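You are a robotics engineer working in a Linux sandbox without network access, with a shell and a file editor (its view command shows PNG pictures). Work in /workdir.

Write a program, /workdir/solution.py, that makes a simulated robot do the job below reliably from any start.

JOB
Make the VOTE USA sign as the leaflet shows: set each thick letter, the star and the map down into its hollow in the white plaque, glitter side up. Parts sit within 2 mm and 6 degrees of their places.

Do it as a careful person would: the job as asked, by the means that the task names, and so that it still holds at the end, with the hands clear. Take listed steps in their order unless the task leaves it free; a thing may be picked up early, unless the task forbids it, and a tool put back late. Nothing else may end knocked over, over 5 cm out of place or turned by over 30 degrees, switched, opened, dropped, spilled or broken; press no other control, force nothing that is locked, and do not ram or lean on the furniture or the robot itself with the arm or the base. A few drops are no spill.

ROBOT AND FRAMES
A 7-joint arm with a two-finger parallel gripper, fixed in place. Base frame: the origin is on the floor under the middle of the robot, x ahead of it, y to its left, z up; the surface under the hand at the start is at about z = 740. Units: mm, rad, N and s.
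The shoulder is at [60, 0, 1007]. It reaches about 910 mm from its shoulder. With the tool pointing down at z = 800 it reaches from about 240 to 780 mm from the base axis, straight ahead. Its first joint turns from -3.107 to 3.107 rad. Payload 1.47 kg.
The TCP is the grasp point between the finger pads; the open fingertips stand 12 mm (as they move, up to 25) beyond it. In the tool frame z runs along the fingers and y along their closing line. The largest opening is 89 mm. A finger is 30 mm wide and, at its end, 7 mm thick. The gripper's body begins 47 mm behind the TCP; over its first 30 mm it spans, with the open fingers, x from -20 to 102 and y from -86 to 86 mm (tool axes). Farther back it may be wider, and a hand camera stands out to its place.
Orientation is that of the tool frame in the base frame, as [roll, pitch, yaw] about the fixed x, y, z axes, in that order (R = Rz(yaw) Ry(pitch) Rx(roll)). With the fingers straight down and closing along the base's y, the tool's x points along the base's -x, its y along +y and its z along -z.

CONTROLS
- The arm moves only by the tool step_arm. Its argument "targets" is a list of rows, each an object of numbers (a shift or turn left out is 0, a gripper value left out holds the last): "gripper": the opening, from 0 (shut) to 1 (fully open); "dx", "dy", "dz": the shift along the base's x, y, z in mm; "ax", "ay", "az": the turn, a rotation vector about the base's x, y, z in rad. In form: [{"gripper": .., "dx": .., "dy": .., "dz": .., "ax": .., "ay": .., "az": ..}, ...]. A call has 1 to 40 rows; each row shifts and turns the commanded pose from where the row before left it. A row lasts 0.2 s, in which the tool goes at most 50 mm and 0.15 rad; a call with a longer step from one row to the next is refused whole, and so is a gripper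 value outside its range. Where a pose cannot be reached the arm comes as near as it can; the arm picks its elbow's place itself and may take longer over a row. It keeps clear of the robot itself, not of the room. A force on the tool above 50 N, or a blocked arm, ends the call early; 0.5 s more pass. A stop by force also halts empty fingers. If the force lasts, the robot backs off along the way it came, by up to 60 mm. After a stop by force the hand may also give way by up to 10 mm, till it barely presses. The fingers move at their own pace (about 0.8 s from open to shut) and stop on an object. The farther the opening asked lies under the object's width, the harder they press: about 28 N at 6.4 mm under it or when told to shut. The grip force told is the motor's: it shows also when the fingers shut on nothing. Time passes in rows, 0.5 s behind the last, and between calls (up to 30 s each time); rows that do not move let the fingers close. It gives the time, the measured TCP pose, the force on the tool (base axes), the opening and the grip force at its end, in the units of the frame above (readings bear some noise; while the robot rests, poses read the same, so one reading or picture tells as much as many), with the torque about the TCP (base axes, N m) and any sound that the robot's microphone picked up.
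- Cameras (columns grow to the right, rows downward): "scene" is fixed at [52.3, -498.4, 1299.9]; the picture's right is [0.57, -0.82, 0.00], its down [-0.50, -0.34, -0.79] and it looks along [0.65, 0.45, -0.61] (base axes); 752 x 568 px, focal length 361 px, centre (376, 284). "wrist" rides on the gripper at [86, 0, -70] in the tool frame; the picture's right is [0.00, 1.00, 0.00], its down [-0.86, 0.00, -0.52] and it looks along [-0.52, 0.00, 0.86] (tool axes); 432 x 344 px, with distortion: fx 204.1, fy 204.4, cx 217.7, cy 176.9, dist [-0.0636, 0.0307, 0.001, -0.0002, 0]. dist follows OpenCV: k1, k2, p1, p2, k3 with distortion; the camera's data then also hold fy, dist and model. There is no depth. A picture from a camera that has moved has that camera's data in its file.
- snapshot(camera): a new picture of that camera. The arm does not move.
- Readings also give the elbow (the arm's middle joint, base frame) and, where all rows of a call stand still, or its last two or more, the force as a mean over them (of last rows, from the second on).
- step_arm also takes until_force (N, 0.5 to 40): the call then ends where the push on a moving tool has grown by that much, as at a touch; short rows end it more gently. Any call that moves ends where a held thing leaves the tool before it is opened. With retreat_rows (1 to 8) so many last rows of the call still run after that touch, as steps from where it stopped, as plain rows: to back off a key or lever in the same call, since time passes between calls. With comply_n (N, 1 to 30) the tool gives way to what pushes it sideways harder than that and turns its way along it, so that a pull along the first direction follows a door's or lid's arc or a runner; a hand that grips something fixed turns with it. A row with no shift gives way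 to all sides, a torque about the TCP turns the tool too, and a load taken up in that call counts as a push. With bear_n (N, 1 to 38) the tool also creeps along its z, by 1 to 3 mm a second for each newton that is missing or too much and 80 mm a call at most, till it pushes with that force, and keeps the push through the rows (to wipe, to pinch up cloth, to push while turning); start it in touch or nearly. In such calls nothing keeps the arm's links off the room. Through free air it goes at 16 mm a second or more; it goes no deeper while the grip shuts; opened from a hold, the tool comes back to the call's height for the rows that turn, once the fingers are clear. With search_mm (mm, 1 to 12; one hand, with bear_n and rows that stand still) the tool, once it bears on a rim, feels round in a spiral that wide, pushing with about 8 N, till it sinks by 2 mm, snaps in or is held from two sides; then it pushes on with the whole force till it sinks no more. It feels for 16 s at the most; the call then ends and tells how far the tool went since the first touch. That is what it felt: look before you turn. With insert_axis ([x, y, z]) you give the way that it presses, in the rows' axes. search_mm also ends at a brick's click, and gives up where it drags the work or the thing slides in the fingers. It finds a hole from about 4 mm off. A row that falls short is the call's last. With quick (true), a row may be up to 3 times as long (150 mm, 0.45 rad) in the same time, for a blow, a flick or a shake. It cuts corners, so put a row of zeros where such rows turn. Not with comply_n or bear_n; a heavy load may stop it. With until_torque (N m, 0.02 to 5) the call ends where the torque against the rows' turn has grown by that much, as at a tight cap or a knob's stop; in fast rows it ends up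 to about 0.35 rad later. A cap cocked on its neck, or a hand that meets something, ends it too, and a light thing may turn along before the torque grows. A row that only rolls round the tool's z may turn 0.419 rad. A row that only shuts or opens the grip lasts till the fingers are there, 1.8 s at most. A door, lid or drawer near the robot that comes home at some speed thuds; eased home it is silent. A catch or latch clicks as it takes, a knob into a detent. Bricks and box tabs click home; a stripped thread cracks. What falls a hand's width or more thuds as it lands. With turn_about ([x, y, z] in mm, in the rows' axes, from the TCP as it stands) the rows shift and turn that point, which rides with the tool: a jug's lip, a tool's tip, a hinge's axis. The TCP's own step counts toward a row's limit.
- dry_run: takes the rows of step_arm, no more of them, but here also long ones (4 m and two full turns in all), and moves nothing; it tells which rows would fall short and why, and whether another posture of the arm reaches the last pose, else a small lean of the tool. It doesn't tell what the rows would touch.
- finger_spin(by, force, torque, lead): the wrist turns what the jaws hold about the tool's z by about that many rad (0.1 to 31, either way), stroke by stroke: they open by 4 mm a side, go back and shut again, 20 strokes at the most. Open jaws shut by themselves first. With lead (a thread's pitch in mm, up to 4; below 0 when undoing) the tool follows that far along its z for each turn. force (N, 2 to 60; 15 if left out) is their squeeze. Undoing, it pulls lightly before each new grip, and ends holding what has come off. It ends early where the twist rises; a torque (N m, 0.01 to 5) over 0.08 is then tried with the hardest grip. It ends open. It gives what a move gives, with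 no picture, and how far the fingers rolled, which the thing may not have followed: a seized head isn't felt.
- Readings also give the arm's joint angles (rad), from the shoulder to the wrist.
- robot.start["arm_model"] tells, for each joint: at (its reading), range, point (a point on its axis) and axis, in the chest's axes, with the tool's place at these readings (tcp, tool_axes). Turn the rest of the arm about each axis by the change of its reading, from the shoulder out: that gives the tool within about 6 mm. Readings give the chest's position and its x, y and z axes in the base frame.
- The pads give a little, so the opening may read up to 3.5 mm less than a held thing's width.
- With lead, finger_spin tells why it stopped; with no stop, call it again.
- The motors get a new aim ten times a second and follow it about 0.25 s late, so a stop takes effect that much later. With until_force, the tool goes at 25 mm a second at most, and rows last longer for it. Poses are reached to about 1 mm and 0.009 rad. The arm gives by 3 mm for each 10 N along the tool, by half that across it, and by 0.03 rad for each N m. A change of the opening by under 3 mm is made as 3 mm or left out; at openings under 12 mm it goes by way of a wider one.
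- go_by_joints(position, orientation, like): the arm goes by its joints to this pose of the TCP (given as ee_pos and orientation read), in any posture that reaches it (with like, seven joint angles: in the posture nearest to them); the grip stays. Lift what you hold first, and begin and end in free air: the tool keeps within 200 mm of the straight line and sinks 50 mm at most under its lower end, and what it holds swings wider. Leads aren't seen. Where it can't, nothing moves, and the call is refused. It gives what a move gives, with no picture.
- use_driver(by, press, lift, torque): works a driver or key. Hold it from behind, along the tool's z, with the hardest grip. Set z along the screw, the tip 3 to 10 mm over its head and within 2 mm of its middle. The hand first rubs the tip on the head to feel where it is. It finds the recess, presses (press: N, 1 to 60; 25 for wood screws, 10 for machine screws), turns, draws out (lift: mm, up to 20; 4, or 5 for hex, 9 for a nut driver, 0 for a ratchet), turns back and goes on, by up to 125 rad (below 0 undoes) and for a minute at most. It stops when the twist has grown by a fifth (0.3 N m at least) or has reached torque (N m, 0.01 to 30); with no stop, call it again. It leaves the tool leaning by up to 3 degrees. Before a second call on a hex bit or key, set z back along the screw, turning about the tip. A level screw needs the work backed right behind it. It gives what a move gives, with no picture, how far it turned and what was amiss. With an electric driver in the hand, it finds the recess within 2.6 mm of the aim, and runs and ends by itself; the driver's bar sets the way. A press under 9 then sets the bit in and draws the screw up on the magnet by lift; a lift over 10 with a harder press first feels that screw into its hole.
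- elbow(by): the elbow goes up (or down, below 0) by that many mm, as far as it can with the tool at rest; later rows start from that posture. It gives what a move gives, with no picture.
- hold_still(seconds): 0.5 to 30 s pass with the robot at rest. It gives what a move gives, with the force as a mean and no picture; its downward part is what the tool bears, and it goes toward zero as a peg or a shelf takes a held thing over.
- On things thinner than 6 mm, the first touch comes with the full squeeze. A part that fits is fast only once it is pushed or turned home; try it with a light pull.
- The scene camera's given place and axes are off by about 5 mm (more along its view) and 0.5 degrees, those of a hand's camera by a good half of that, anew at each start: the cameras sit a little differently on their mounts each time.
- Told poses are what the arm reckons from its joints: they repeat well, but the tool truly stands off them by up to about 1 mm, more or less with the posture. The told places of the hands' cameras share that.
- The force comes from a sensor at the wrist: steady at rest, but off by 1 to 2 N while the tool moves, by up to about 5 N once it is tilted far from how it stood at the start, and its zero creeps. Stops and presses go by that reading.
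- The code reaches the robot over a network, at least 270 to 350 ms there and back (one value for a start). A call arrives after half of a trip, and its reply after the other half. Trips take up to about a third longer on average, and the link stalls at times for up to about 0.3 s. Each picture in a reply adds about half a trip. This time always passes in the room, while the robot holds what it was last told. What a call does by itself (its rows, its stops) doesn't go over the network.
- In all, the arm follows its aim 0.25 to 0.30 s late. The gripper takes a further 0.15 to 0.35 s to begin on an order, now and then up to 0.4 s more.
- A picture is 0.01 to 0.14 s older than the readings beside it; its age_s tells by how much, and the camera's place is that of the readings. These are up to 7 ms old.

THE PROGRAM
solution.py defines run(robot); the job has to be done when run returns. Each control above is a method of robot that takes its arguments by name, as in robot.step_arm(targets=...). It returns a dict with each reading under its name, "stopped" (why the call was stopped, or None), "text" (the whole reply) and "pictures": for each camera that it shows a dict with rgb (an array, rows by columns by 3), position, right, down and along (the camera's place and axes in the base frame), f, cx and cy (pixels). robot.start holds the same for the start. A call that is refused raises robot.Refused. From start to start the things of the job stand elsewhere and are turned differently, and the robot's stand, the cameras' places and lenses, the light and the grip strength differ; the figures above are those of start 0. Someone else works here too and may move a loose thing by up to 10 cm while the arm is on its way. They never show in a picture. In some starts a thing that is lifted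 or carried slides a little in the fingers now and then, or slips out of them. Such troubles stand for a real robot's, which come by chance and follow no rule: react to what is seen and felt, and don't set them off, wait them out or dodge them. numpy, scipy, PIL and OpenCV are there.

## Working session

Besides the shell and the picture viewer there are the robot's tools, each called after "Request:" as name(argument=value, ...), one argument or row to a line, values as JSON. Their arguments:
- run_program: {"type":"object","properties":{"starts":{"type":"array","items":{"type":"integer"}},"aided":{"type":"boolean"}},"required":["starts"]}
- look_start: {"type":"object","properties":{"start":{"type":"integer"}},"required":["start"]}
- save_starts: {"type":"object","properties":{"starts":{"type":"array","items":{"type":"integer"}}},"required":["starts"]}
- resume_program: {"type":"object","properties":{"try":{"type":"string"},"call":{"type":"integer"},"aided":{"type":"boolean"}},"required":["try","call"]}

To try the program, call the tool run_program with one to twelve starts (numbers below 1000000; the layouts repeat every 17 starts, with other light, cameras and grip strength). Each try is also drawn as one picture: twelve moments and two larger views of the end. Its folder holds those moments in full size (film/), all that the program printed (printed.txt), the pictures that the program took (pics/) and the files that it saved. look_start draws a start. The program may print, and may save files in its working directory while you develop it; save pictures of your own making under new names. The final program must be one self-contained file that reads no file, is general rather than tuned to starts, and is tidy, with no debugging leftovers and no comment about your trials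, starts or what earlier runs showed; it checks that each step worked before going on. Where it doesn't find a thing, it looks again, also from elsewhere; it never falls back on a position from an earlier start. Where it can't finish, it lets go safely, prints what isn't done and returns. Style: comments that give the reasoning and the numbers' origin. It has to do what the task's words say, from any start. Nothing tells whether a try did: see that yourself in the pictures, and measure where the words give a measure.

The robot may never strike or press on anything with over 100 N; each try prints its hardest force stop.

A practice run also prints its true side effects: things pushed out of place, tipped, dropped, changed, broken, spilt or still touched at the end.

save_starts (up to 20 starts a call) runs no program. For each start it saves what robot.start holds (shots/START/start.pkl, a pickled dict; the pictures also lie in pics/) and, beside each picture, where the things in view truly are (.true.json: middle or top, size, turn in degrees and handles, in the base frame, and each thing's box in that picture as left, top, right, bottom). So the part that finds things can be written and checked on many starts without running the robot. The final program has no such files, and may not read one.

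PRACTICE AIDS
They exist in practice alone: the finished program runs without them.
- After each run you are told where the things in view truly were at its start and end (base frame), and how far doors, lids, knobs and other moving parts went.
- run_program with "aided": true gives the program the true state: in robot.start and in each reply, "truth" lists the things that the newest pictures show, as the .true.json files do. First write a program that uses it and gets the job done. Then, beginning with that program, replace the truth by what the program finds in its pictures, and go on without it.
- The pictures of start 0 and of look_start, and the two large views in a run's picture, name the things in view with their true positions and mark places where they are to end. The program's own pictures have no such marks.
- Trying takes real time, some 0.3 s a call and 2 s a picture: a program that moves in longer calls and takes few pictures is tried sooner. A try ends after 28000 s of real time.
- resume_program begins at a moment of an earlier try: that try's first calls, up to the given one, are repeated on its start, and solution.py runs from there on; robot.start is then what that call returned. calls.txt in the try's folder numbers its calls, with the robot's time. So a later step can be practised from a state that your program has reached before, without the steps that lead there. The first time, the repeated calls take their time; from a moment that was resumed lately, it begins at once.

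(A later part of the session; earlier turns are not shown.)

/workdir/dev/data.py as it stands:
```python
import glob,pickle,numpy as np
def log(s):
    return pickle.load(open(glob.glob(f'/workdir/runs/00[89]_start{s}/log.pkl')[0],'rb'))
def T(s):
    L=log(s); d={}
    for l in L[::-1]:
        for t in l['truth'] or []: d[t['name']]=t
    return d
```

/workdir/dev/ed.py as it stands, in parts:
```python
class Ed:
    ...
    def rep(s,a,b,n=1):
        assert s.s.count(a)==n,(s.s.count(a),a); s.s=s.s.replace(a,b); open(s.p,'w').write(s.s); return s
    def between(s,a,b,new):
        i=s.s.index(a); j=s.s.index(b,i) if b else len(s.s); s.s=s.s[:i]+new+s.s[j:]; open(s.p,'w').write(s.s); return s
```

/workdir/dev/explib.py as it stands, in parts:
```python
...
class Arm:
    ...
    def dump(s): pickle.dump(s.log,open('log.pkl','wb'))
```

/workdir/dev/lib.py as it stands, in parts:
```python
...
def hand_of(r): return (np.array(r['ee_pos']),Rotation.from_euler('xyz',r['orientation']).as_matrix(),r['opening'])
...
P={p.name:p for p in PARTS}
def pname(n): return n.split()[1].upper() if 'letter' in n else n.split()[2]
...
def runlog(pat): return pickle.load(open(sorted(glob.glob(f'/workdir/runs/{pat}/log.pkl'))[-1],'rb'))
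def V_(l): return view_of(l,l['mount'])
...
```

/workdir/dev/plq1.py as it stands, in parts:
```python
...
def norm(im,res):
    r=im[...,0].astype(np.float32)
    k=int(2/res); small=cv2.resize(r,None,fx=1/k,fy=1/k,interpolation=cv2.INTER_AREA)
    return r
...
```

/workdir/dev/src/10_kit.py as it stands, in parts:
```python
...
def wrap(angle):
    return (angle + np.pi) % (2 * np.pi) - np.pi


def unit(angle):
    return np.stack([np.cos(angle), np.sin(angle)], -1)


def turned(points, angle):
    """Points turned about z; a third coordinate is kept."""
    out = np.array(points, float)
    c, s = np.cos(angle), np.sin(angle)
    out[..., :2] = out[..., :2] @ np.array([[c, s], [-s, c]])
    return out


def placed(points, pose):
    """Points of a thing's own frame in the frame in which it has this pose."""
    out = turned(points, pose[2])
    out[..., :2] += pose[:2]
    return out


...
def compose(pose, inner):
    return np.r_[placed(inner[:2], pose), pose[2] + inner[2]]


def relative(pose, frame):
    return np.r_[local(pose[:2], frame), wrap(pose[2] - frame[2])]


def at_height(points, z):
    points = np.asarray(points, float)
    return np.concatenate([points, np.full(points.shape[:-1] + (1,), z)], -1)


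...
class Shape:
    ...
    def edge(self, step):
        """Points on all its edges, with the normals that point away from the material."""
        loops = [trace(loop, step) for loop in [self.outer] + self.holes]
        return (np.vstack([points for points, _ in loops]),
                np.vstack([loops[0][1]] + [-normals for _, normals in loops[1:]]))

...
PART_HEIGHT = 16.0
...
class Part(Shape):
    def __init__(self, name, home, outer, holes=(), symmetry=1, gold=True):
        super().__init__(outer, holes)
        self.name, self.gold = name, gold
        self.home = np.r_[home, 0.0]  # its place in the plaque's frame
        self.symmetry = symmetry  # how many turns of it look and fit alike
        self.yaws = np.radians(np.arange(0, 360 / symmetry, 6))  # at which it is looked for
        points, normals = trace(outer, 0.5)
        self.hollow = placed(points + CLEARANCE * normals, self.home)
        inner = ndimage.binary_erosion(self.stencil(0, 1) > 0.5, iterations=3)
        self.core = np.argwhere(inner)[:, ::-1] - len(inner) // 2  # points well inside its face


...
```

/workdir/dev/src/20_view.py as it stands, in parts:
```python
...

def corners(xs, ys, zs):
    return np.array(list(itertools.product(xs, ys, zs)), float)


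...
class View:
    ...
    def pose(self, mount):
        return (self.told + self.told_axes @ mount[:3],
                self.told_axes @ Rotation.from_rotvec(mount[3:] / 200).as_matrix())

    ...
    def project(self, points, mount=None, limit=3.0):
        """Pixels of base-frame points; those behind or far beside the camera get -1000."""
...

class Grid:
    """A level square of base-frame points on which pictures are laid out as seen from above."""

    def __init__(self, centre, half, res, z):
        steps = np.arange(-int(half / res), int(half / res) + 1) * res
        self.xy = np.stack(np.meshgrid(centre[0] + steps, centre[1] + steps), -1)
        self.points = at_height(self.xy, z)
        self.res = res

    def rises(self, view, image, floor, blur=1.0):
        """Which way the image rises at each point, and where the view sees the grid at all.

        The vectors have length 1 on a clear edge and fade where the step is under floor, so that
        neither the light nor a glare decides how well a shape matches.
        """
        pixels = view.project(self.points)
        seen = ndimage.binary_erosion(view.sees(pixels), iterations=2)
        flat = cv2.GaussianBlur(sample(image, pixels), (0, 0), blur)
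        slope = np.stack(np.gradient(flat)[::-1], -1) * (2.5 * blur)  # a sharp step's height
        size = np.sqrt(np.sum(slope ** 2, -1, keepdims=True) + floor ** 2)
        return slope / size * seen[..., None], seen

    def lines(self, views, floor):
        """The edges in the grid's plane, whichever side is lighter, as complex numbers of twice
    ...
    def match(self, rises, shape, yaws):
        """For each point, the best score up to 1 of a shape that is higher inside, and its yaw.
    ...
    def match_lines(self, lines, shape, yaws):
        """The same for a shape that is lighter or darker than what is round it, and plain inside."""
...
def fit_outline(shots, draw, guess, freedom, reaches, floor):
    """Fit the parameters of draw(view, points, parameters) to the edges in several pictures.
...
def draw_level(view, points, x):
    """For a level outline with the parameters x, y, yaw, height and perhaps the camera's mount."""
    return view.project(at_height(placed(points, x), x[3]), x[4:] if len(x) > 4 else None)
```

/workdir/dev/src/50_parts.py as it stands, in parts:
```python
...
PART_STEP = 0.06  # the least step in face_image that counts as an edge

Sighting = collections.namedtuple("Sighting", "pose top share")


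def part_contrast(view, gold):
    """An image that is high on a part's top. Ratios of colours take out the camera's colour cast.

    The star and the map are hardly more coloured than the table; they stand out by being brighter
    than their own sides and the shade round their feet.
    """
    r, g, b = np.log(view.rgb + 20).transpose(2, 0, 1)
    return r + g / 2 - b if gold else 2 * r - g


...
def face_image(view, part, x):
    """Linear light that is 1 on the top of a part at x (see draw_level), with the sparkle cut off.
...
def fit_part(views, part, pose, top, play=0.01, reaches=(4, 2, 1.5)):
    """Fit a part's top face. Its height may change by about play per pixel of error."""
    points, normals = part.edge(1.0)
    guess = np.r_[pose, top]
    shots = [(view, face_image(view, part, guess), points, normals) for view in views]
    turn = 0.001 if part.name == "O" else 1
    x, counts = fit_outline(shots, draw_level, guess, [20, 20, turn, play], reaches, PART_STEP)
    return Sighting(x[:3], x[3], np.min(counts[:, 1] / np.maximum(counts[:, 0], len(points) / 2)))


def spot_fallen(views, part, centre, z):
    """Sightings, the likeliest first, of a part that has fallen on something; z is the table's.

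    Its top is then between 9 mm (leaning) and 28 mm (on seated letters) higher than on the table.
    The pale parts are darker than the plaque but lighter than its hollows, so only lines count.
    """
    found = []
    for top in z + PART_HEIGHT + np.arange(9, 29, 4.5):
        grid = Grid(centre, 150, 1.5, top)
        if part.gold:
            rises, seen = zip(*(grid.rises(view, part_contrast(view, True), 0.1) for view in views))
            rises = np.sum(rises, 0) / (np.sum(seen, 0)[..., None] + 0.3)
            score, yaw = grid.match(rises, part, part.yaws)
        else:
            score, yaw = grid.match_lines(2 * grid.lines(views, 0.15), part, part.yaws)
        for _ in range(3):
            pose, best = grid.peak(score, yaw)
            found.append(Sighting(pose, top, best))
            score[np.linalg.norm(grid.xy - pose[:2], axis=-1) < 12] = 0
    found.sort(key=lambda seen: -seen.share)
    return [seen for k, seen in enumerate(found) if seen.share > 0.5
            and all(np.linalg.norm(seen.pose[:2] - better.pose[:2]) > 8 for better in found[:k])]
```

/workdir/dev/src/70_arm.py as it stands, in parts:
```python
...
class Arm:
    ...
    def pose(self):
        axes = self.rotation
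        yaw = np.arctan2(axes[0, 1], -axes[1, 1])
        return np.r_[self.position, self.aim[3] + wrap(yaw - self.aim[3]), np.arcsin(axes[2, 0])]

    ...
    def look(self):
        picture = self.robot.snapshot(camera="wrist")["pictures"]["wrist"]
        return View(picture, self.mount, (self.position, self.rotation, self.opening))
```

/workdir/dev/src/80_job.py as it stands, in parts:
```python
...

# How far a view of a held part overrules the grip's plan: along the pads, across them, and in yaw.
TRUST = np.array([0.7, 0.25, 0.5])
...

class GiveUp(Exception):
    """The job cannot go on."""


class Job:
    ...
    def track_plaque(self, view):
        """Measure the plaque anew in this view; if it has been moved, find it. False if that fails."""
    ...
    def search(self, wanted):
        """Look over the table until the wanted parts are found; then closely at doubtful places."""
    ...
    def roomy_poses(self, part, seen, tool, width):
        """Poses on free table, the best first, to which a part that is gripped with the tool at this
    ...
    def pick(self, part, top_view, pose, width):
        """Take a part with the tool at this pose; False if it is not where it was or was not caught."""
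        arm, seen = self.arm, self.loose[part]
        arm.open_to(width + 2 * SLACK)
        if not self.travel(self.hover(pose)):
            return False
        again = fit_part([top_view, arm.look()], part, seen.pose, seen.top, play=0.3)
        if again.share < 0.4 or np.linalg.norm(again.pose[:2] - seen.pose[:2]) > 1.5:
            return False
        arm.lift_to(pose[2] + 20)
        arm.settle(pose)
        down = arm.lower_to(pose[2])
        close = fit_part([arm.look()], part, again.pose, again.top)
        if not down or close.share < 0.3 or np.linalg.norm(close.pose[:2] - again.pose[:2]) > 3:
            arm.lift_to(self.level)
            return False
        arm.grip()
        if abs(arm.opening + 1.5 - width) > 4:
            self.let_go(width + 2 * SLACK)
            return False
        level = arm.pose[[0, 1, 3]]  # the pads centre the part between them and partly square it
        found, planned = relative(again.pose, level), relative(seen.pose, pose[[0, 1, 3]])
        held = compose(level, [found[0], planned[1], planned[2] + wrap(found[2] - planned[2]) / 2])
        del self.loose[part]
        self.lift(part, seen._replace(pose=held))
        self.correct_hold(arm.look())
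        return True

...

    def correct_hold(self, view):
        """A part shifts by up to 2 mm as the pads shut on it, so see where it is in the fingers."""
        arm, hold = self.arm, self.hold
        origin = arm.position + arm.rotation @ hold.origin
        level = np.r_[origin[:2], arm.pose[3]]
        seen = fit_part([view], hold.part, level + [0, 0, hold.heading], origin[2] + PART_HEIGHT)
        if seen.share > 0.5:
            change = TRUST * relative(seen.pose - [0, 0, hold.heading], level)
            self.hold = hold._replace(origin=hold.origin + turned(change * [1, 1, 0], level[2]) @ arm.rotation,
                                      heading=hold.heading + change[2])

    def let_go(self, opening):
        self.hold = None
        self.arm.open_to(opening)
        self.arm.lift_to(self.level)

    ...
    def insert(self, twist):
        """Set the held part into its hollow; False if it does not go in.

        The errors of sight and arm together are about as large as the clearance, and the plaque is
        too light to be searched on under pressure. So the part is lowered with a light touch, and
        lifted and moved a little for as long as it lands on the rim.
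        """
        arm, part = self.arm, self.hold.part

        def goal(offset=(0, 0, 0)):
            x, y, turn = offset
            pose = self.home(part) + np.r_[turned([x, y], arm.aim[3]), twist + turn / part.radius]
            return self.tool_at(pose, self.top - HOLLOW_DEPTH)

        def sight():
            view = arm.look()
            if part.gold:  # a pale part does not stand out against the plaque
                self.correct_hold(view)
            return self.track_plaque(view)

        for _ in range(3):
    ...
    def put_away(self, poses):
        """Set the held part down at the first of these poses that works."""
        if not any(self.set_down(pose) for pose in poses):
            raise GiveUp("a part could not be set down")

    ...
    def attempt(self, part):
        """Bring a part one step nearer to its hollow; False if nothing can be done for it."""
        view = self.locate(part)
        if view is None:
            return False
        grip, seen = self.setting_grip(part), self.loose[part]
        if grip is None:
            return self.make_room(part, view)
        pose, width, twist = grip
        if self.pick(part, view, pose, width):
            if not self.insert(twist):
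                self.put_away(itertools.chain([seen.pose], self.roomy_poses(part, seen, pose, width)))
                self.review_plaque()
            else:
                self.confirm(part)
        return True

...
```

View /workdir/dev/a.png

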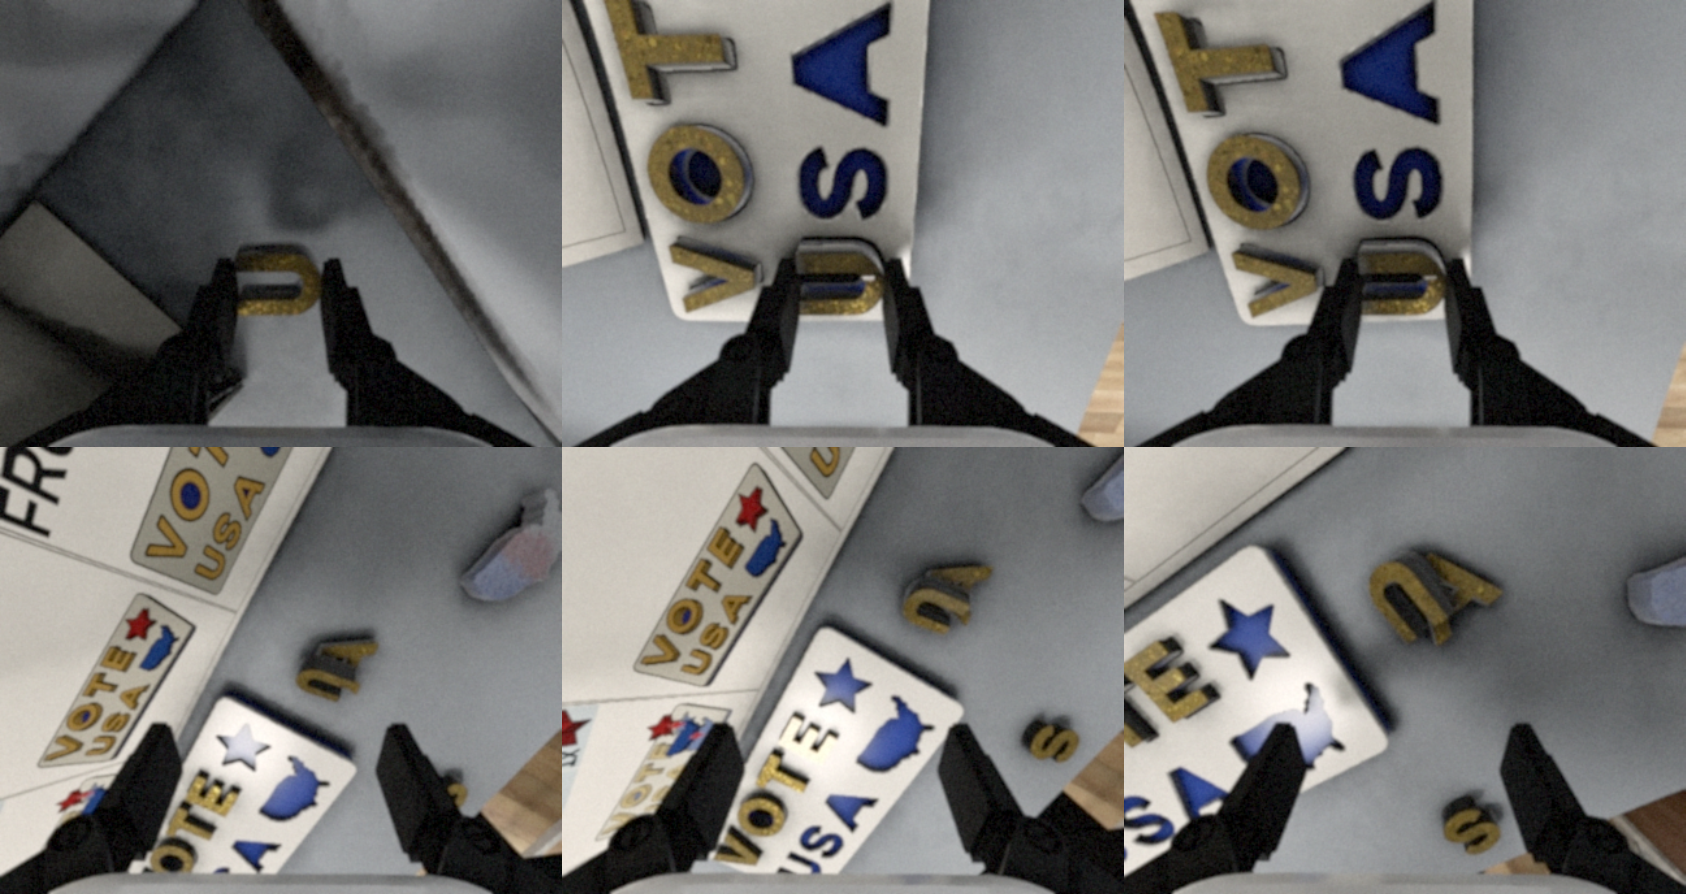

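```bash
cd /workdir/dev; cat > t25.py <<'E'
from lib import *
import re
def inhand(l,hold):
    p=P[hold[0]]; pos,R,op=hand_of(l['r']); yaw=np.arctan2(R[0,1],-R[1,1]); o=pos+R@hold[1]
    s=fit_part([V_(l)],p,np.r_[o[:2],yaw+hold[2]],o[2]+16)
    return np.r_[relative(s.pose,np.r_[o[:2],yaw])[:2],57.3*wrap(s.pose[2]-yaw-hold[2]),s.share]
D=[]
for run in sorted(d.split('/')[-1] for d in glob.glob('/workdir/runs/'+sys.argv[1])):
    L=runlog(run); h0=None
    for line in open(f'/workdir/runs/{run}/notes.txt'):
        m=re.search(r'#(\d+) (pick|sight)',line)
        if m and L[int(m[1])]['hold']:
            l=L[int(m[1])]
            if m[2]=='pick': h0=l['hold']; a=inhand(l,h0); k=0; i0=int(m[1])
            elif l['r']['ee_pos'][2]>803: h=inhand(l,h0)
            else: g=inhand(l,h0)
            tilt=np.arcsin(hand_of(l['r'])[1][2,0])
        if 'TOUCH' in line:
            w=line.split(); t=np.array([float(x) for x in w[3:7]]); hn=np.array([float(x) for x in w[9:13]])
            d=h0[1]-hn[:3]; t[:3]+=[d[0]*np.cos(tilt)+d[2]*np.sin(tilt),-d[1],57.3*(h0[2]-hn[3])]
            D.append((run,w[2],k,t,a,h,g,i0)); k+=1
pickle.dump(D,open('touch.pkl','wb')); print(len(D))
E
python3 t25.py '021*'; cat > t26.py <<'E'
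import pickle,numpy as np,itertools
from scipy.optimize import minimize
np.set_printoptions(suppress=True,precision=2,linewidth=200); np.seterr(all='ignore')
D=pickle.load(open('touch.pkl','rb'))
for sel,name in ((lambda d:d[1] not in('map','star','V'),'gold'),(lambda d:d[1]=='V','V'),(lambda d:d[1] in('map','star'),'pale')):
    E=[d for d in D if sel(d) and (d[3][3]<2.2 or 4.5<d[3][3]<7)]
    t=np.array([d[3] for d in E]); ok=t[:,3]<2.2; print(name,len(E),ok.sum())
    for nm,c in (('none',(0,0,0)),('lift',(1,0,0)),('hover',(0,1,0)),('low',(0,0,1)),('h+l',(0,.5,.5)),('all',(1/3,)*3)):
      g=np.array([c[0]*d[4]+c[1]*d[5]+c[2]*d[6] for d in E])
      def nll(w):
        x=t[:,0]+w[0]*g[:,0]+w[1]; y=t[:,1]+w[2]*g[:,1]; a=(t[:,2]+w[3]*g[:,2])*.35
        r=np.sqrt(x*x+y*y+1e-6)+np.sqrt(a*a+1e-4); p=1/(1+np.exp((r-w[4])/w[5])); p=np.clip(p,1e-3,1-1e-3)
        return -np.sum(np.where(ok,np.log(p),np.log(1-p)))
      r=minimize(nll,[.8,0,.5,.5,1,.3],method='Powell'); print('  ',nm,'%.1f'%r.fun,r.x)
for key,G in itertools.groupby(D,lambda d:(d[0],d[7])):
    G=list(G); d=G[-1]
    if d[1] in('V','map','star'): print(d[0][-2:],d[7],d[1][:2],'n%2d'%len(G),d[3],'|',d[4],d[5],d[6])
E
python3 t26.py
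```

```text
252
gold 87 70
   none 39.2 [0.8  0.17 0.5  0.5  1.72 0.54]
   lift 37.6 [-0.14  0.23 -0.92 -1.01  2.05  0.54]
   hover 36.7 [ 0.35 -0.    0.55  0.28  1.17  0.3 ]
   low 36.0 [ 0.36 -0.    0.65  0.07  1.1   0.23]
   h+l 36.0 [ 0.38 -0.01  0.64  0.19  1.07  0.24]
   all 37.1 [ 0.45 -0.02  0.65  1.65  1.07  0.26]
V 56 12
   none 27.7 [ 0.8  -0.14  0.5   0.5  -0.09  0.95]
   lift 24.3 [-1.94 -0.48 -0.69 -0.55  1.13  0.69]
   hover 24.1 [1.52 0.24 0.14 0.12 0.58 0.41]
   low 19.6 [ 1.31 -0.01  0.26  0.04  0.58  0.18]
   h+l 20.4 [ 1.27 -0.06  0.21  0.34  0.58  0.18]
   all 24.6 [ 2.34 -0.16  0.03 -0.14  0.53  0.45]
pale 85 24
   none 38.1 [0.8  0.37 0.5  0.5  0.55 0.28]
   lift 35.6 [0.3  0.29 0.39 0.05 0.57 0.23]
   hover 30.7 [0.73 0.51 0.28 0.73 0.72 0.24]
   low 23.4 [ 0.78  0.56  0.57 -0.35  0.72  0.16]
   h+l 28.4 [0.88 0.54 0.49 0.66 0.71 0.21]
   all 28.6 [0.7  0.44 0.61 0.7  0.66 0.18]
52 24 V n 1 [-2.19  0.68 -0.43  8.01] | [ 1.97 -0.81  0.62  0.98] [2.57 0.03 1.19 0.96] [ 2.8  -0.45  0.25  0.97]
52 31 V n 3 [-1.81  0.62 -0.02  0.09] | [ 0.05 -1.89 -0.5   0.95] [ 0.66 -0.89  0.29  0.91] [ 1.39 -1.21  0.02  0.92]
52 89 st n 7 [-0.16 -0.45  0.39 -0.2 ] | [-0.31  0.05 -0.7   0.76] [-0.55 -0.   -0.14  0.79] [-0.7   0.24 -0.51  0.54]
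52 96 ma n 3 [-0.55 -0.11  0.01  0.28] | [ 0.18  0.12 -0.36  0.6 ] [ 0.22  0.53 -0.39  0.67] [ 0.31 -0.2  -0.02  0.56]
53 28 V n 1 [ 0.1   0.73  1.01 -0.2 ] | [ 0.18 -0.68 -0.86  0.81] [-0.25 -2.12 -0.85  0.87] [-0.27 -1.91 -1.58  0.92]
53 78 st n15 [ 0.67 -2.05 -0.18  6.07] | [ 0.38 -0.22  0.67  0.35] [-3.32 -0.1   1.25  0.83] [-3.04 -0.29  1.48  0.66]
53 87 st n 1 [ 0.13 -0.13  0.15  0.33] | [-0.38 -0.01  1.44  0.36] [-0.64  0.05  0.98  0.85] [-1.06  0.08  0.68  0.63]
53 93 ma n 3 [-0.15  0.09 -0.17 -0.2 ] | [ 0.18 -0.05  0.19  0.47] [ 0.04 -0.36 -0.15  0.5 ] [-0.06 -0.53  0.03  0.35]
54 29 V n 2 [ 1.86  0.55 -0.27  1.42] | [ 0.2  -0.93  0.4   0.93] [-1.33 -1.31  0.26  0.86] [-1.64 -0.83 -0.    0.78]
54 74 st n 1 [ 0.37  0.12 -0.27  0.27] | [1.69 0.41 5.06 0.3 ] [-0.56 -0.43 -0.42  0.63] [-1.24 -0.35 -1.01  0.69]
54 80 ma n 1 [ 0.46 -1.01 -0.12  0.11] | [-0.54  1.25 -0.18  0.69] [-1.16  1.25 -0.53  0.42] [-0.96  1.21 -0.71  0.48]
56 23 V n11 [-0.35 -1.51 -1.03  7.82] | [0.09 1.21 0.02 0.93] [0.26 2.05 0.27 0.73] [-0.51 -1.3   6.02  0.19]
56 32 V n 6 [ 0.38 -0.2  -0.84  0.31] | [-0.04  0.84 -0.41  0.91] [0.05 1.68 0.25 0.71] [-0.02  1.43  1.17  0.83]
56 89 st n 1 [ 0.25 -0.33 -0.74  0.32] | [-0.3  -0.04  1.02  0.67] [-0.87 -0.   -0.24  0.74] [-0.07  0.27 -0.2   0.47]
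56 95 ma n 1 [-0.38 -0.08  0.19  0.03] | [-0.19 -0.3   0.58  0.44] [-0.47  0.19  0.3   0.61] [-0.82  0.1   0.25  0.55]
57 24 V n 7 [-0.22 -0.4   0.12  0.21] | [-1.02 -1.86  0.37  0.94] [-0.33  0.01 -0.21  0.68] [-0.43  0.01 -0.31  0.66]
57 71 st n 3 [-1.03  0.19 -0.11  0.15] | [-0.19  0.69 -0.07  0.66] [-0.04  0.68 -0.45  0.61] [-0.1   0.06  0.3   0.49]
57 77 ma n 1 [ 0.65  0.55 -0.2   0.1 ] | [-0.64 -0.76  0.04  0.42] [-0.34  1.08 -0.04  0.69] [-0.8   0.35  0.2   0.46]
58 35 V n 7 [ 0.59 -0.44  0.85  0.09] | [ 0.66 -0.16  0.07  0.76] [-0.18  0.22 -0.01  0.81] [-0.58 -0.1  -1.31  0.77]
58 127 st n 1 [0.35 0.46 0.38 0.39] | [-0.06  0.55 -1.02  0.6 ] [-1.06  0.46 -0.14  0.6 ] [-1.33  0.49 -0.88  0.59]
58 133 ma n 3 [-0.7   0.34 -0.27  0.22] | [0.3  0.01 0.59 0.42] [0.49 0.56 0.01 0.59] [ 0.1   0.42 -0.02  0.55]
60 28 V n 5 [-0.58  0.58 -0.94  0.1 ] | [ 0.54 -0.46 -1.67  0.76] [ 1.08 -2.19 -0.34  0.86] [ 0.46 -1.33 -0.31  0.87]
60 74 st n 1 [-0.72 -0.33  0.13  0.01] | [0.04 0.59 0.27 0.41] [ 1.44  0.14 -0.31  0.76] [0.99 0.51 0.03 0.65]
60 80 ma n 1 [-0.14 -0.22  0.26  0.1 ] | [ 0.07 -0.27 -2.58  0.15] [-1.07 -0.11 -2.13  0.41] [-1.35 -0.63 -3.6   0.24]
61 28 V n 5 [-0.67  0.98 -1.87  8.51] | [ 1.32 -2.53  0.13  0.71] [ 1.36 -0.22  0.3   0.94] [ 0.79 -0.32  0.41  0.95]
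61 35 V n 2 [ 1.68 -0.34  0.27  1.45] | [ 0.3  -0.8   0.51  0.73] [-0.62  0.86 -0.54  0.93] [-0.63  1.38 -0.45  0.94]
61 84 st n 7 [-0.78 -0.52  0.01  0.21] | [ 0.76  0.21 -0.04  0.44] [ 0.06 -0.04  0.31  0.69] [ 0.38  0.18 -0.71  0.52]
61 91 ma n15 [-0.04 -1.14 -0.19  6.31] | [-0.25  0.03  0.08  0.3 ] [-1.58  0.3   3.14  0.51] [-1.64  0.1   3.67  0.37]
61 105 ma n 3 [-0.57  0.07  0.09  0.46] | [0.06 0.15 0.18 0.3 ] [0.15 0.44 0.97 0.51] [-0.01  0.38  0.14  0.53]
62 25 V n 1 [ 0.75  0.42 -0.65 -0.19] | [ 0.32 -1.   -0.67  0.88] [-0.98 -1.02  1.06  0.88] [-0.78 -1.2   0.48  0.84]
62 73 st n 1 [-0.21  0.12  0.17 -0.05] | [-1.03  0.46 -0.01  0.4 ] [-1.28  0.06 -0.19  0.5 ] [-1.06 -0.34  0.04  0.51]
62 79 ma n 1 [-0.07  0.02 -0.11 -0.09] | [ 0.61  0.47 -0.11  0.39] [ 0.23  0.25 -0.03  0.57] [-0.28  0.09  0.42  0.53]
64 40 V n 4 [ 0.17 -0.19  0.14  0.61] | [0.09 0.93 0.28 0.93] [0.24 1.18 0.95 0.74] [-0.46  1.08  1.86  0.83]
64 86 st n 7 [-0.2  -0.28 -0.15  0.36] | [ 0.15  0.7  -1.01  0.39] [-0.19  0.25  0.47  0.72] [-0.1   0.04 -0.07  0.81]
64 93 ma n 1 [-0.15  0.18  0.12  0.19] | [ 0.19 -0.04  0.22  0.45] [-0.3   0.45  0.04  0.68] [-0.29  0.5   0.11  0.58]
66 28 V n 1 [0.06 0.16 0.26 0.19] | [ 0.63 -2.32 -0.52  0.6 ] [-0.13 -0.58  0.29  0.8 ] [-0.13 -0.77 -0.38  0.86]
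66 72 st n 1 [-0.22 -0.25  0.15  0.08] | [-0.75  0.07 -0.06  0.51] [-1.65  0.23 -1.18  0.84] [-0.67 -0.22  0.43  0.63]
66 86 ma n 3 [-0.82  0.18  0.13  0.1 ] | [ 0.07  0.17 -0.34  0.43] [-0.23  0.29 -0.01  0.49] [ 0.29 -0.23  0.06  0.55]
67 23 V n 1 [ 2.31  0.33 -0.18  7.8 ] | [ 0.36 -1.82  0.16  0.89] [-2.66 -0.16  0.41  0.93] [-2.78 -0.11  0.41  0.96]
67 30 V n 7 [ 0.23 -0.29 -0.56  0.  ] | [ 0.31 -1.53 -0.31  0.86] [-1.07  0.12  0.14  0.87] [-0.32 -0.11  1.    0.8 ]
67 81 st n 2 [ 0.49  0.07 -0.26  0.19] | [-0.5  -0.46  0.63  0.4 ] [-1.27  0.54 -0.43  0.68] [-1.26  0.42 -0.36  0.61]
67 87 ma n 1 [ 0.34 -0.22 -0.17  0.35] | [-0.34 -0.13 -0.11  0.49] [-0.9   0.81 -0.26  0.59] [-1.19  0.2   0.32  0.6 ]
```

```bash
cd /workdir/dev; cat > t25.py <<'E'
from lib import *
import re
FREE=[(20,20,1,.01),(2,.5,.03,.01),(2,.3,.02,.01),(2,.2,.015,.01),(2,.3,.02,.5)]
def inhand(ls,hold):
    p=P[hold[0]]; shots=[]; pts,nr=p.edge(1.0)
    for l in ls:
        pos,R,op=hand_of(l['r']); yaw=np.arctan2(R[0,1],-R[1,1]); o=pos+R@hold[1]; v=V_(l); v.frame=np.r_[o[:2],yaw,o[2]+16]
        shots.append((v,face_image(v,p,np.r_[o[:2],yaw+hold[2],o[2]+16]),pts,nr))
    def draw(v,q,x): return v.project(at_height(placed(placed(q,[x[0],x[1],x[2]+hold[2]]),v.frame),v.frame[3]+x[3]))
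    out=[]
    for f in FREE:
        x,c=fit_outline(shots,draw,np.zeros(4),[f[0],f[1],.0001 if p.name=='O' else f[2],f[3]],(4,2,1.5),PART_STEP)
        out.append(np.r_[x[:3]*[1,1,57.3],c[:,1].sum()/c[:,0].sum()])
    return np.array(out)
D=[]
for run in sorted(d.split('/')[-1] for d in glob.glob('/workdir/runs/'+sys.argv[1])):
    try: L=runlog(run)
    except Exception: continue
    if not L or "hold" not in L[-1]: continue
    h0=None
    for line in open(f'/workdir/runs/{run}/notes.txt'):
        m=re.search(r'#(\d+) (pick|sight|insert)',line)
        if m and not L[int(m[1])]['hold']: h0=None
        elif m:
            l=L[int(m[1])]
            if h0 is None: h0=l['hold']; k=0; i0=int(m[1])
            if m[2]=='pick': pass
            elif l['r']['ee_pos'][2]>803: lh=l; h=inhand([l],h0)
            else: g=inhand([l],h0); j=inhand([lh,l],h0)
            tilt=np.arcsin(hand_of(l['r'])[1][2,0])
        if 'TOUCH' in line:
            w=line.split(); t=np.array([float(x) for x in w[3:7]])
            if w[8]=='hold':
                hn=np.array([float(x) for x in w[9:13]]); d=h0[1]-hn[:3]; t[:3]+=[d[0]*np.cos(tilt)+d[2]*np.sin(tilt),-d[1],57.3*(h0[2]-hn[3])]
            D.append((run,w[2],k,t,j,h,g,i0)); k+=1
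pickle.dump((FREE,D),open('touch.pkl','wb')); print(len(D))
E
python3 t25.py '0[12]*'; cat > t26.py <<'E'
import pickle,numpy as np,itertools
from scipy.optimize import minimize
np.set_printoptions(suppress=True,precision=2,linewidth=200); np.seterr(all='ignore')
F,D=pickle.load(open('touch.pkl','rb'))
for sel,name in ((lambda d:d[1] not in('map','star','V'),'gold'),(lambda d:d[1]=='V','V'),(lambda d:d[1] in('map',),'map'),(lambda d:d[1] in('star',),'star')):
    E=[d for d in D if sel(d) and (d[3][3]<2.2 or 4.5<d[3][3]<6.7)]
    t=np.array([d[3] for d in E]); ok=t[:,3]<2.2; print(name,len(E),ok.sum())
    for i,f in enumerate(F):
      o=''
      for nm,c in (('joint',(1,0,0)),('low',(0,0,1))):
        g=np.array([c[0]*d[4][i]+c[1]*d[5][i]+c[2]*d[6][i] for d in E])
        def nll(w):
          x=t[:,0]+w[0]*g[:,0]+w[1]; y=t[:,1]+w[2]*g[:,1]; a=(t[:,2]+w[3]*g[:,2])*.35
          r=np.sqrt(x*x+y*y+1e-6)+np.sqrt(a*a+1e-4); p=1/(1+np.exp((r-w[4])/w[5])); p=np.clip(p,1e-3,1-1e-3)
          return -np.sum(np.where(ok,np.log(p),np.log(1-p)))
        r=min((minimize(nll,[.8,b,.5,.5,1,.3],method='Powell') for b in (0,.5)),key=lambda r:r.fun); o+='  %s %.1f %s'%(nm,r.fun,r.x)
      print('  ',f,o)
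E
python3 t26.py
```

```text
Traceback (most recent call last):
  File "/workdir/dev/t25.py", line 33, in <module>
    if w[8]=='hold':
       ~^^^
IndexError: list index out of range
Traceback (most recent call last):
  File "/workdir/dev/t26.py", line 4, in <module>
    F,D=pickle.load(open('touch.pkl','rb'))
    ^^^
ValueError: too many values to unpack (expected 2)
```

```bash
cd /workdir/dev; sed -i "s/if w\[8\]=='hold'/if 'hold' in w/" t25.py; python3 t25.py '0[12]*' && python3 t26.py
```

```text
792
gold 329 161
   (20, 20, 1, 0.01)   joint 154.3 [ 0.9  -0.11  0.82  0.86  0.92  0.32]  low 157.9 [ 0.91 -0.1   0.81  0.61  0.94  0.31]
   (2, 0.5, 0.03, 0.01)   joint 146.7 [ 0.91 -0.11  1.01  1.34  0.94  0.29]  low 149.8 [ 0.96 -0.09  1.22  1.43  1.04  0.31]
   (2, 0.3, 0.02, 0.01)   joint 146.0 [ 0.92 -0.12  1.45  1.76  0.97  0.29]  low 155.9 [ 1.01 -0.09  1.66  2.05  1.06  0.34]
   (2, 0.2, 0.015, 0.01)   joint 152.0 [ 0.97 -0.12  1.91  2.14  0.97  0.32]  low 167.2 [ 0.98 -0.08  2.22  1.68  0.95  0.36]
   (2, 0.3, 0.02, 0.5)   joint 156.0 [ 0.84 -0.24  1.48  1.79  0.97  0.32]  low 156.8 [ 0.98 -0.18  1.64  2.08  1.04  0.33]
V 100 31
   (20, 20, 1, 0.01)   joint 38.5 [ 0.91 -0.06  0.16  0.18  0.64  0.2 ]  low 39.1 [ 0.87  0.05  0.19 -0.03  0.64  0.21]
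   (2, 0.5, 0.03, 0.01)   joint 39.0 [ 0.92 -0.03  0.33  0.21  0.66  0.22]  low 39.7 [ 0.86  0.02  0.44 -0.11  0.66  0.22]
   (2, 0.3, 0.02, 0.01)   joint 39.5 [ 0.89 -0.06  0.59  0.09  0.67  0.22]  low 41.3 [ 0.83  0.01  0.91 -0.19  0.65  0.25]
   (2, 0.2, 0.015, 0.01)   joint 40.3 [ 0.87 -0.08  1.15  0.08  0.68  0.23]  low 42.6 [ 0.82  0.01  1.74 -0.29  0.65  0.27]
   (2, 0.3, 0.02, 0.5)   joint 37.6 [ 0.92 -0.19  0.59  0.15  0.69  0.2 ]  low 38.5 [ 0.9  -0.15  0.93 -0.2   0.69  0.2 ]
map 183 24
   (20, 20, 1, 0.01)   joint 39.4 [0.67 0.43 0.45 2.14 0.9  0.43]  low 48.5 [1.63 1.12 0.65 2.24 0.98 0.64]
   (2, 0.5, 0.03, 0.01)   joint 45.0 [0.65 0.38 0.61 1.91 0.75 0.42]  low 48.0 [1.64 1.19 2.49 2.25 1.4  0.37]
   (2, 0.3, 0.02, 0.01)   joint 47.0 [0.53 0.3  1.24 2.32 0.75 0.4 ]  low 53.3 [0.52 0.34 0.73 1.08 0.3  0.3 ]
   (2, 0.2, 0.015, 0.01)   joint 54.6 [0.58 0.3  0.93 1.21 0.29 0.35]  low 55.6 [0.54 0.28 1.   1.   0.21 0.3 ]
   (2, 0.3, 0.02, 0.5)   joint 48.6 [0.9  0.47 1.07 2.27 0.72 0.46]  low 55.6 [0.59 0.31 0.76 0.82 0.21 0.33]
star 72 22
   (20, 20, 1, 0.01)   joint 24.7 [ 0.43  0.32  0.47 -0.81  0.67  0.19]  low 23.5 [ 0.43  0.34  0.59 -0.33  0.61  0.19]
   (2, 0.5, 0.03, 0.01)   joint 26.6 [0.53 0.35 1.35 0.96 0.74 0.25]  low 25.2 [ 0.52  0.41  1.56 -0.32  0.69  0.24]
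   (2, 0.3, 0.02, 0.01)   joint 25.8 [0.53 0.4  2.19 1.23 0.8  0.24]  low 25.9 [ 0.53  0.44  2.18 -0.41  0.69  0.23]
   (2, 0.2, 0.015, 0.01)   joint 27.1 [0.52 0.42 2.83 1.36 0.75 0.25]  low 26.2 [0.49 0.39 3.2  1.55 0.75 0.21]
   (2, 0.3, 0.02, 0.5)   joint 25.8 [0.56 0.42 2.21 1.3  0.8  0.24]  low 25.9 [ 0.57  0.47  2.21 -0.43  0.7   0.23]
```

```bash
cd /workdir/dev; cat > /tmp/e.py <<'E'
from ed import Ed
e=Ed('80_job.py')
e.between('# How far a view of a held part','class GiveUp','''
''')
e.between('    def correct_hold','    def let_go','')
e.rep('''        self.correct_hold(arm.look())
''','')
e.between('        def sight():','        for _ in range(3):\n            over','''        def sight():
            views.append(arm.look())
            self.hold = fit_hold(views[-2:], taken)
            return self.track_plaque(views[-1])

''')
e.rep('''        arm, part = self.arm, self.hold.part

''','''        arm, part, taken, views = self.arm, self.hold.part, self.hold, []

''')
e.rep("self.put_away(itertools.chain([seen.pose], self.roomy_poses(part, seen, pose, width)))","self.put_away(itertools.chain(self.roomy_poses(part, seen, pose, width), [seen.pose]))")
e=Ed('50_parts.py')
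e.rep('''Sighting = collections.namedtuple("Sighting", "pose top share")
''','''# pose and top are those of the middle of the part's top face, lean is its rotation vector.
Sighting = collections.namedtuple("Sighting", "pose top share lean", defaults=[np.zeros(3)])

# origin: the middle of the held part's underside, in the tool frame. heading: its yaw less the tool's.
Hold = collections.namedtuple("Hold", "part origin heading opening")
''')
e.between('def spot_fallen',None,'''def fit_hold(views, hold):
    """The hold as these views show it: a part shifts as the pads shut, and may slide on the way.

    Across the pads and in yaw it has little play. Against the plaque only the near edges of a pale
    part show, which makes it seem 0.7 mm farther from the camera than it is.
    """
    part = hold.part
    points, normals = part.edge(1.0)

    def top_face(view, change):
        position, rotation, _ = view.hand
        origin = position + rotation @ hold.origin
        return np.r_[compose(np.r_[origin[:2], yaw_of(rotation)], change + [0, 0, hold.heading]),
                     origin[2] + PART_HEIGHT]

    shots = [(view, face_image(view, part, top_face(view, np.zeros(3))), points, normals) for view in views]
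    change, counts = fit_outline(shots, lambda view, p, x: draw_level(view, p, top_face(view, x)),
                                 np.zeros(3), [2, 0.3, 0.02 * part.turns], (4, 2, 1.5), PART_STEP)
    if counts[:, 1].sum() < 0.3 * counts[:, 0].sum():
        return hold
    rotation = views[-1].hand[1]
    shift = turned([change[0] + (0 if part.gold else 0.7), change[1], 0], yaw_of(rotation))
    return hold._replace(origin=hold.origin + shift @ rotation, heading=hold.heading + change[2])


def match_fallen(views, part, grid):
    """Grid.match over several views. The pale parts are darker than the plaque but lighter than
    its hollows, so for them only lines count."""
    if not part.gold:
        return grid.match_lines(2 * grid.lines(views, 0.15), part, part.yaws)
    rises, seen = zip(*(grid.rises(view, part_contrast(view, True), 0.1) for view in views))
    return grid.match(np.sum(rises, 0) / (np.sum(seen, 0)[..., None] + 0.3), part, part.yaws)


def spot_fallen(views, part, centre, z):
    """Sightings, the likeliest first, of a part that has fallen on something; z is the table's.

    The middle of its top is then between 6 mm (leaning) and 28 mm (on seated letters) higher than
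    on the table. Where a level outline matches at all, leaning ones are tried too.
    """
    def best_of(grids, count):
        found = []
        for grid in grids:
            score, yaw = match_fallen(views, part, grid)
            for _ in range(count):
                at = np.unravel_index(np.argmax(score), score.shape)
                found.append(Sighting(np.r_[grid.xy[at], yaw[at]], grid.points[at][2], score[at], grid.lean))
                score[np.linalg.norm(grid.xy - grid.xy[at], axis=-1) < 15] = 0
        found.sort(key=lambda seen: -seen.share)
        return [seen for k, seen in enumerate(found)
                if all(np.linalg.norm(seen.pose[:2] - better.pose[:2]) > 15 for better in found[:k])][:count]

    tops = z + PART_HEIGHT + np.arange(6, 29, 5.5)
    leans = [np.zeros(3)] + [at_height(slope * unit(angle), 0) for slope, count in ((0.35, 8), (0.7, 14))
                             for angle in np.arange(count) * 2 * np.pi / count]
    found = [best_of((Grid(rough.pose, part.radius + 20, 1.5, top, lean) for top in tops for lean in leans), 1)[0]
             for rough in best_of((Grid(centre, 150, 1.5, top) for top in tops), 5)]
    return sorted(found, key=lambda seen: -seen.share)
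''')
e.rep('''    turn = 0.001 if part.name == "O" else 1
    x, counts = fit_outline(shots, draw_level, guess, [20, 20, turn, play], reaches, PART_STEP)''','''    x, counts = fit_outline(shots, draw_level, guess, [20, 20, part.turns, play], reaches, PART_STEP)''')
e.rep('def part_contrast','@functools.lru_cache(16)\ndef part_contrast')
Ed('10_kit.py').rep('''        self.yaws =''','''        self.turns = 0.001 if name == "O" else 1  # whether its yaw can be seen
        self.yaws =''')
e=Ed('20_view.py')
e.between('class Grid:','    def rises','''class Grid:
    """A square of base-frame points on which pictures are laid out as seen from above.
    It is level, or turned about its middle by the rotation vector lean."""

    def __init__(self, centre, half, res, z, lean=np.zeros(3)):
        steps = np.arange(-int(half / res), int(half / res) + 1) * res
        flat = at_height(np.stack(np.meshgrid(steps, steps), -1), 0)
        self.points = flat @ Rotation.from_rotvec(lean).as_matrix().T + np.r_[centre[:2], z]
        self.xy, self.res, self.lean = self.points[..., :2], res, lean

''')
e.rep('''def corners(xs''','''def yaw_of(axes):
    """The direction in which the camera stands out from a tool with this rotation matrix."""
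    return np.arctan2(axes[0, 1], -axes[1, 1])


def corners(xs''')
Ed('70_arm.py').rep('''        yaw = np.arctan2(axes[0, 1], -axes[1, 1])
        return np.r_[self.position, self.aim[3] + wrap(yaw - self.aim[3]), np.arcsin(axes[2, 0])]''','''        return np.r_[self.position, self.aim[3] + wrap(yaw_of(axes) - self.aim[3]), np.arcsin(axes[2, 0])]''')
E
PYTHONPATH=. python3 /tmp/e.py; sed -n 1,20p src/80_job.py; cat > t29.py <<'E'
from lib import *
for run in sorted(d.split('/')[-1] for d in glob.glob('/workdir/runs/'+sys.argv[1])):
    try: L=runlog(run)
    except Exception: continue
    for i,l in enumerate(L):
        if 'fallen' in l:
            name,n,centre=l['fallen']; part=P[name]; views=[V_(x) for x in L[i-n+1:i+1]]
            t=[t for x in L[i-n+1:i+1] for t in x['truth'] or [] if 'thick' in t['name'] and pname(t['name'])==name]
            t0=time.time(); r=spot_fallen(views,part,centre,l['room'][1])
            print(run[:3],run[-2:],i,name,t and (*map(int,t[0]['centre']),int(t[0]['yaw']),t[0]['tilt']),*['(%.0f %.0f %.0f y%.0f l%.0f s%.2f)'%(*s.pose[:2],s.top-8,np.degrees(wrap(s.pose[2])),np.degrees(np.linalg.norm(s.lean)),s.share) for s in r[:3]],'%.0fs'%(time.time()-t0),flush=True)
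E
python3 t29.py '0[12]*'
```

```text
# ---------------------------------------------------------------- the job

SURE = 0.7  # share of an outline that has to lie on edges for a thing to count as recognised
RELEASE = 3.0  # by which each pad opens from a seated part

# Where a part is tried in its hollow: the middle, then two rings of a lattice finer than the play.
# The third number turns it, in mm at its farthest point.
OFFSETS = np.array([(0, 0, 0), (0.7, 0, 0), (-0.7, 0, 0), (0, 0, 0.7), (0, 0, -0.7)]
                   + [(*(0.7 * unit(np.radians(angle))), 0) for angle in (60, 240, 120, 300)]
                   + [(*(1.3 * unit(np.radians(angle))), 0) for angle in (30, 210, 150, 330, 90, 270)])


class GiveUp(Exception):
    """The job cannot go on."""


class Job:
    def __init__(self, robot):
        self.robot, self.arm = robot, Arm(robot)
020 37 32 V (320, 536, 765, -52, 12) (318 538 765 y-54 l20 s0.83) (318 538 763 y-54 l20 s0.82) (318 538 766 y-54 l20 s0.80) 22s
020 37 45 O (374, 428, 766, -60, 0) (373 428 765 y6 l0 s0.89) (296 587 761 y6 l20 s0.49) (264 493 756 y6 l40 s0.40) 2s
020 37 58 T (352, 452, 766, -47, 0) (351 452 765 y-48 l20 s0.78) (259 507 753 y24 l20 s0.56) (306 548 759 y-6 l20 s0.56) 23s
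020 37 71 E (395, 443, 766, -52, 0) (394 444 765 y-48 l20 s0.80) (394 443 764 y-54 l20 s0.80) (343 520 758 y-132 l20 s0.51) 22s
020 37 88 S (266, 564, 776, 130, 0) (265 563 771 y132 l0 s0.84) (265 563 771 y132 l0 s0.84) (265 563 771 y132 l0 s0.62) 10s
020 37 112 map (383, 410, 766, -51, 0) (353 406 754 y-48 l0 s0.66) (353 406 754 y-48 l0 s0.66) (563 429 761 y-42 l40 s0.44) 96s
020 42 29 V (355, 279, 766, 140, 0) (356 279 765 y138 l20 s0.81) (356 279 762 y138 l20 s0.81) (276 186 754 y18 l20 s0.70) 22s
020 42 42 O (326, 303, 766, -168, 0) (326 303 765 y6 l0 s0.90) (269 201 754 y6 l40 s0.46) (381 362 749 y0 l40 s0.40) 2s
020 42 55 T (326, 411, 766, 140, 0) (326 411 765 y138 l20 s0.81) (372 353 751 y-144 l20 s0.61) (325 298 764 y156 l40 s0.57) 20s
020 42 68 E (643, 147, 764, 130, 0) (643 147 765 y132 l0 s0.84) (643 147 765 y132 l0 s0.84) (643 146 759 y126 l0 s0.72) 19s
020 42 81 U (270, 323, 776, 141, 0) (269 324 776 y144 l0 s0.86) (319 314 762 y144 l40 s0.73) (314 306 764 y-12 l40 s0.66) 20s
020 42 94 S (188, 405, 766, 140, 0) (188 404 765 y138 l0 s0.88) (248 365 759 y150 l20 s0.66) (246 367 762 y150 l20 s0.63) 9s
020 42 107 A (273, 399, 769, 126, 20) (274 401 765 y120 l20 s0.75) (360 276 754 y-42 l20 s0.53) (271 339 755 y72 l20 s0.47) 21s
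020 42 120 star (294, 406, 766, -90, 0) (213 402 754 y66 l0 s0.87) (292 406 759 y54 l20 s0.72) (213 402 754 y66 l0 s0.53) 13s
020 42 133 map (292, 426, 770, 144, 14) (290 425 769 y144 l20 s0.80) (291 425 770 y144 l20 s0.79) (149 515 759 y-30 l20 s0.49) 80s
020 48 28 V (410, 26, 766, -90, 0) (411 26 765 y-90 l0 s0.81) (475 8 754 y156 l0 s0.52) (472 -31 753 y18 l20 s0.51) 19s
020 48 41 O (373, 39, 766, -150, 0) (374 39 765 y6 l0 s0.88) (374 39 765 y6 l0 s0.53) (464 85 761 y0 l40 s0.43) 2s
020 48 74 T (525, -75, 748, -58, 180) (458 -191 754 y-54 l40 s0.58) (446 -172 754 y-54 l20 s0.58) (464 -37 753 y-96 l20 s0.55) 18s
020 48 102 E (362, -118, 766, -93, 0) (362 -117 765 y-90 l0 s0.85) (362 -117 765 y-90 l0 s0.85) (458 -65 754 y90 l40 s0.52) 17s
020 48 115 U (464, 57, 776, -88, 0) (465 57 776 y-90 l0 s0.84) (465 57 776 y-90 l0 s0.84) (405 76 753 y90 l20 s0.63) 19s
020 48 128 S (394, 42, 766, -93, 0) (395 44 764 y90 l20 s0.85) (395 42 765 y90 l0 s0.85) (453 -57 755 y108 l20 s0.58) 9s
020 48 141 A (382, 15, 771, -96, 27) (382 13 770 y-90 l20 s0.73) (460 86 759 y84 l20 s0.55) (479 78 757 y-42 l20 s0.47) 23s
020 48 154 star (397, -60, 766, 131, 0) (446 -105 754 y48 l0 s1.01) (447 -105 754 y54 l0 s0.76) (399 -59 759 y60 l20 s0.72) 15s
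021 58 68 U (519, 219, 757, 145, 42) (517 222 756 y144 l40 s0.83) (516 220 755 y138 l40 s0.79) (528 207 756 y150 l40 s0.58) 21s
021 58 123 star (481, 294, 766, -50, 0) (479 293 760 y24 l0 s0.58) (377 285 754 y12 l20 s0.29) (391 338 753 y66 l20 s0.29) 16s
```

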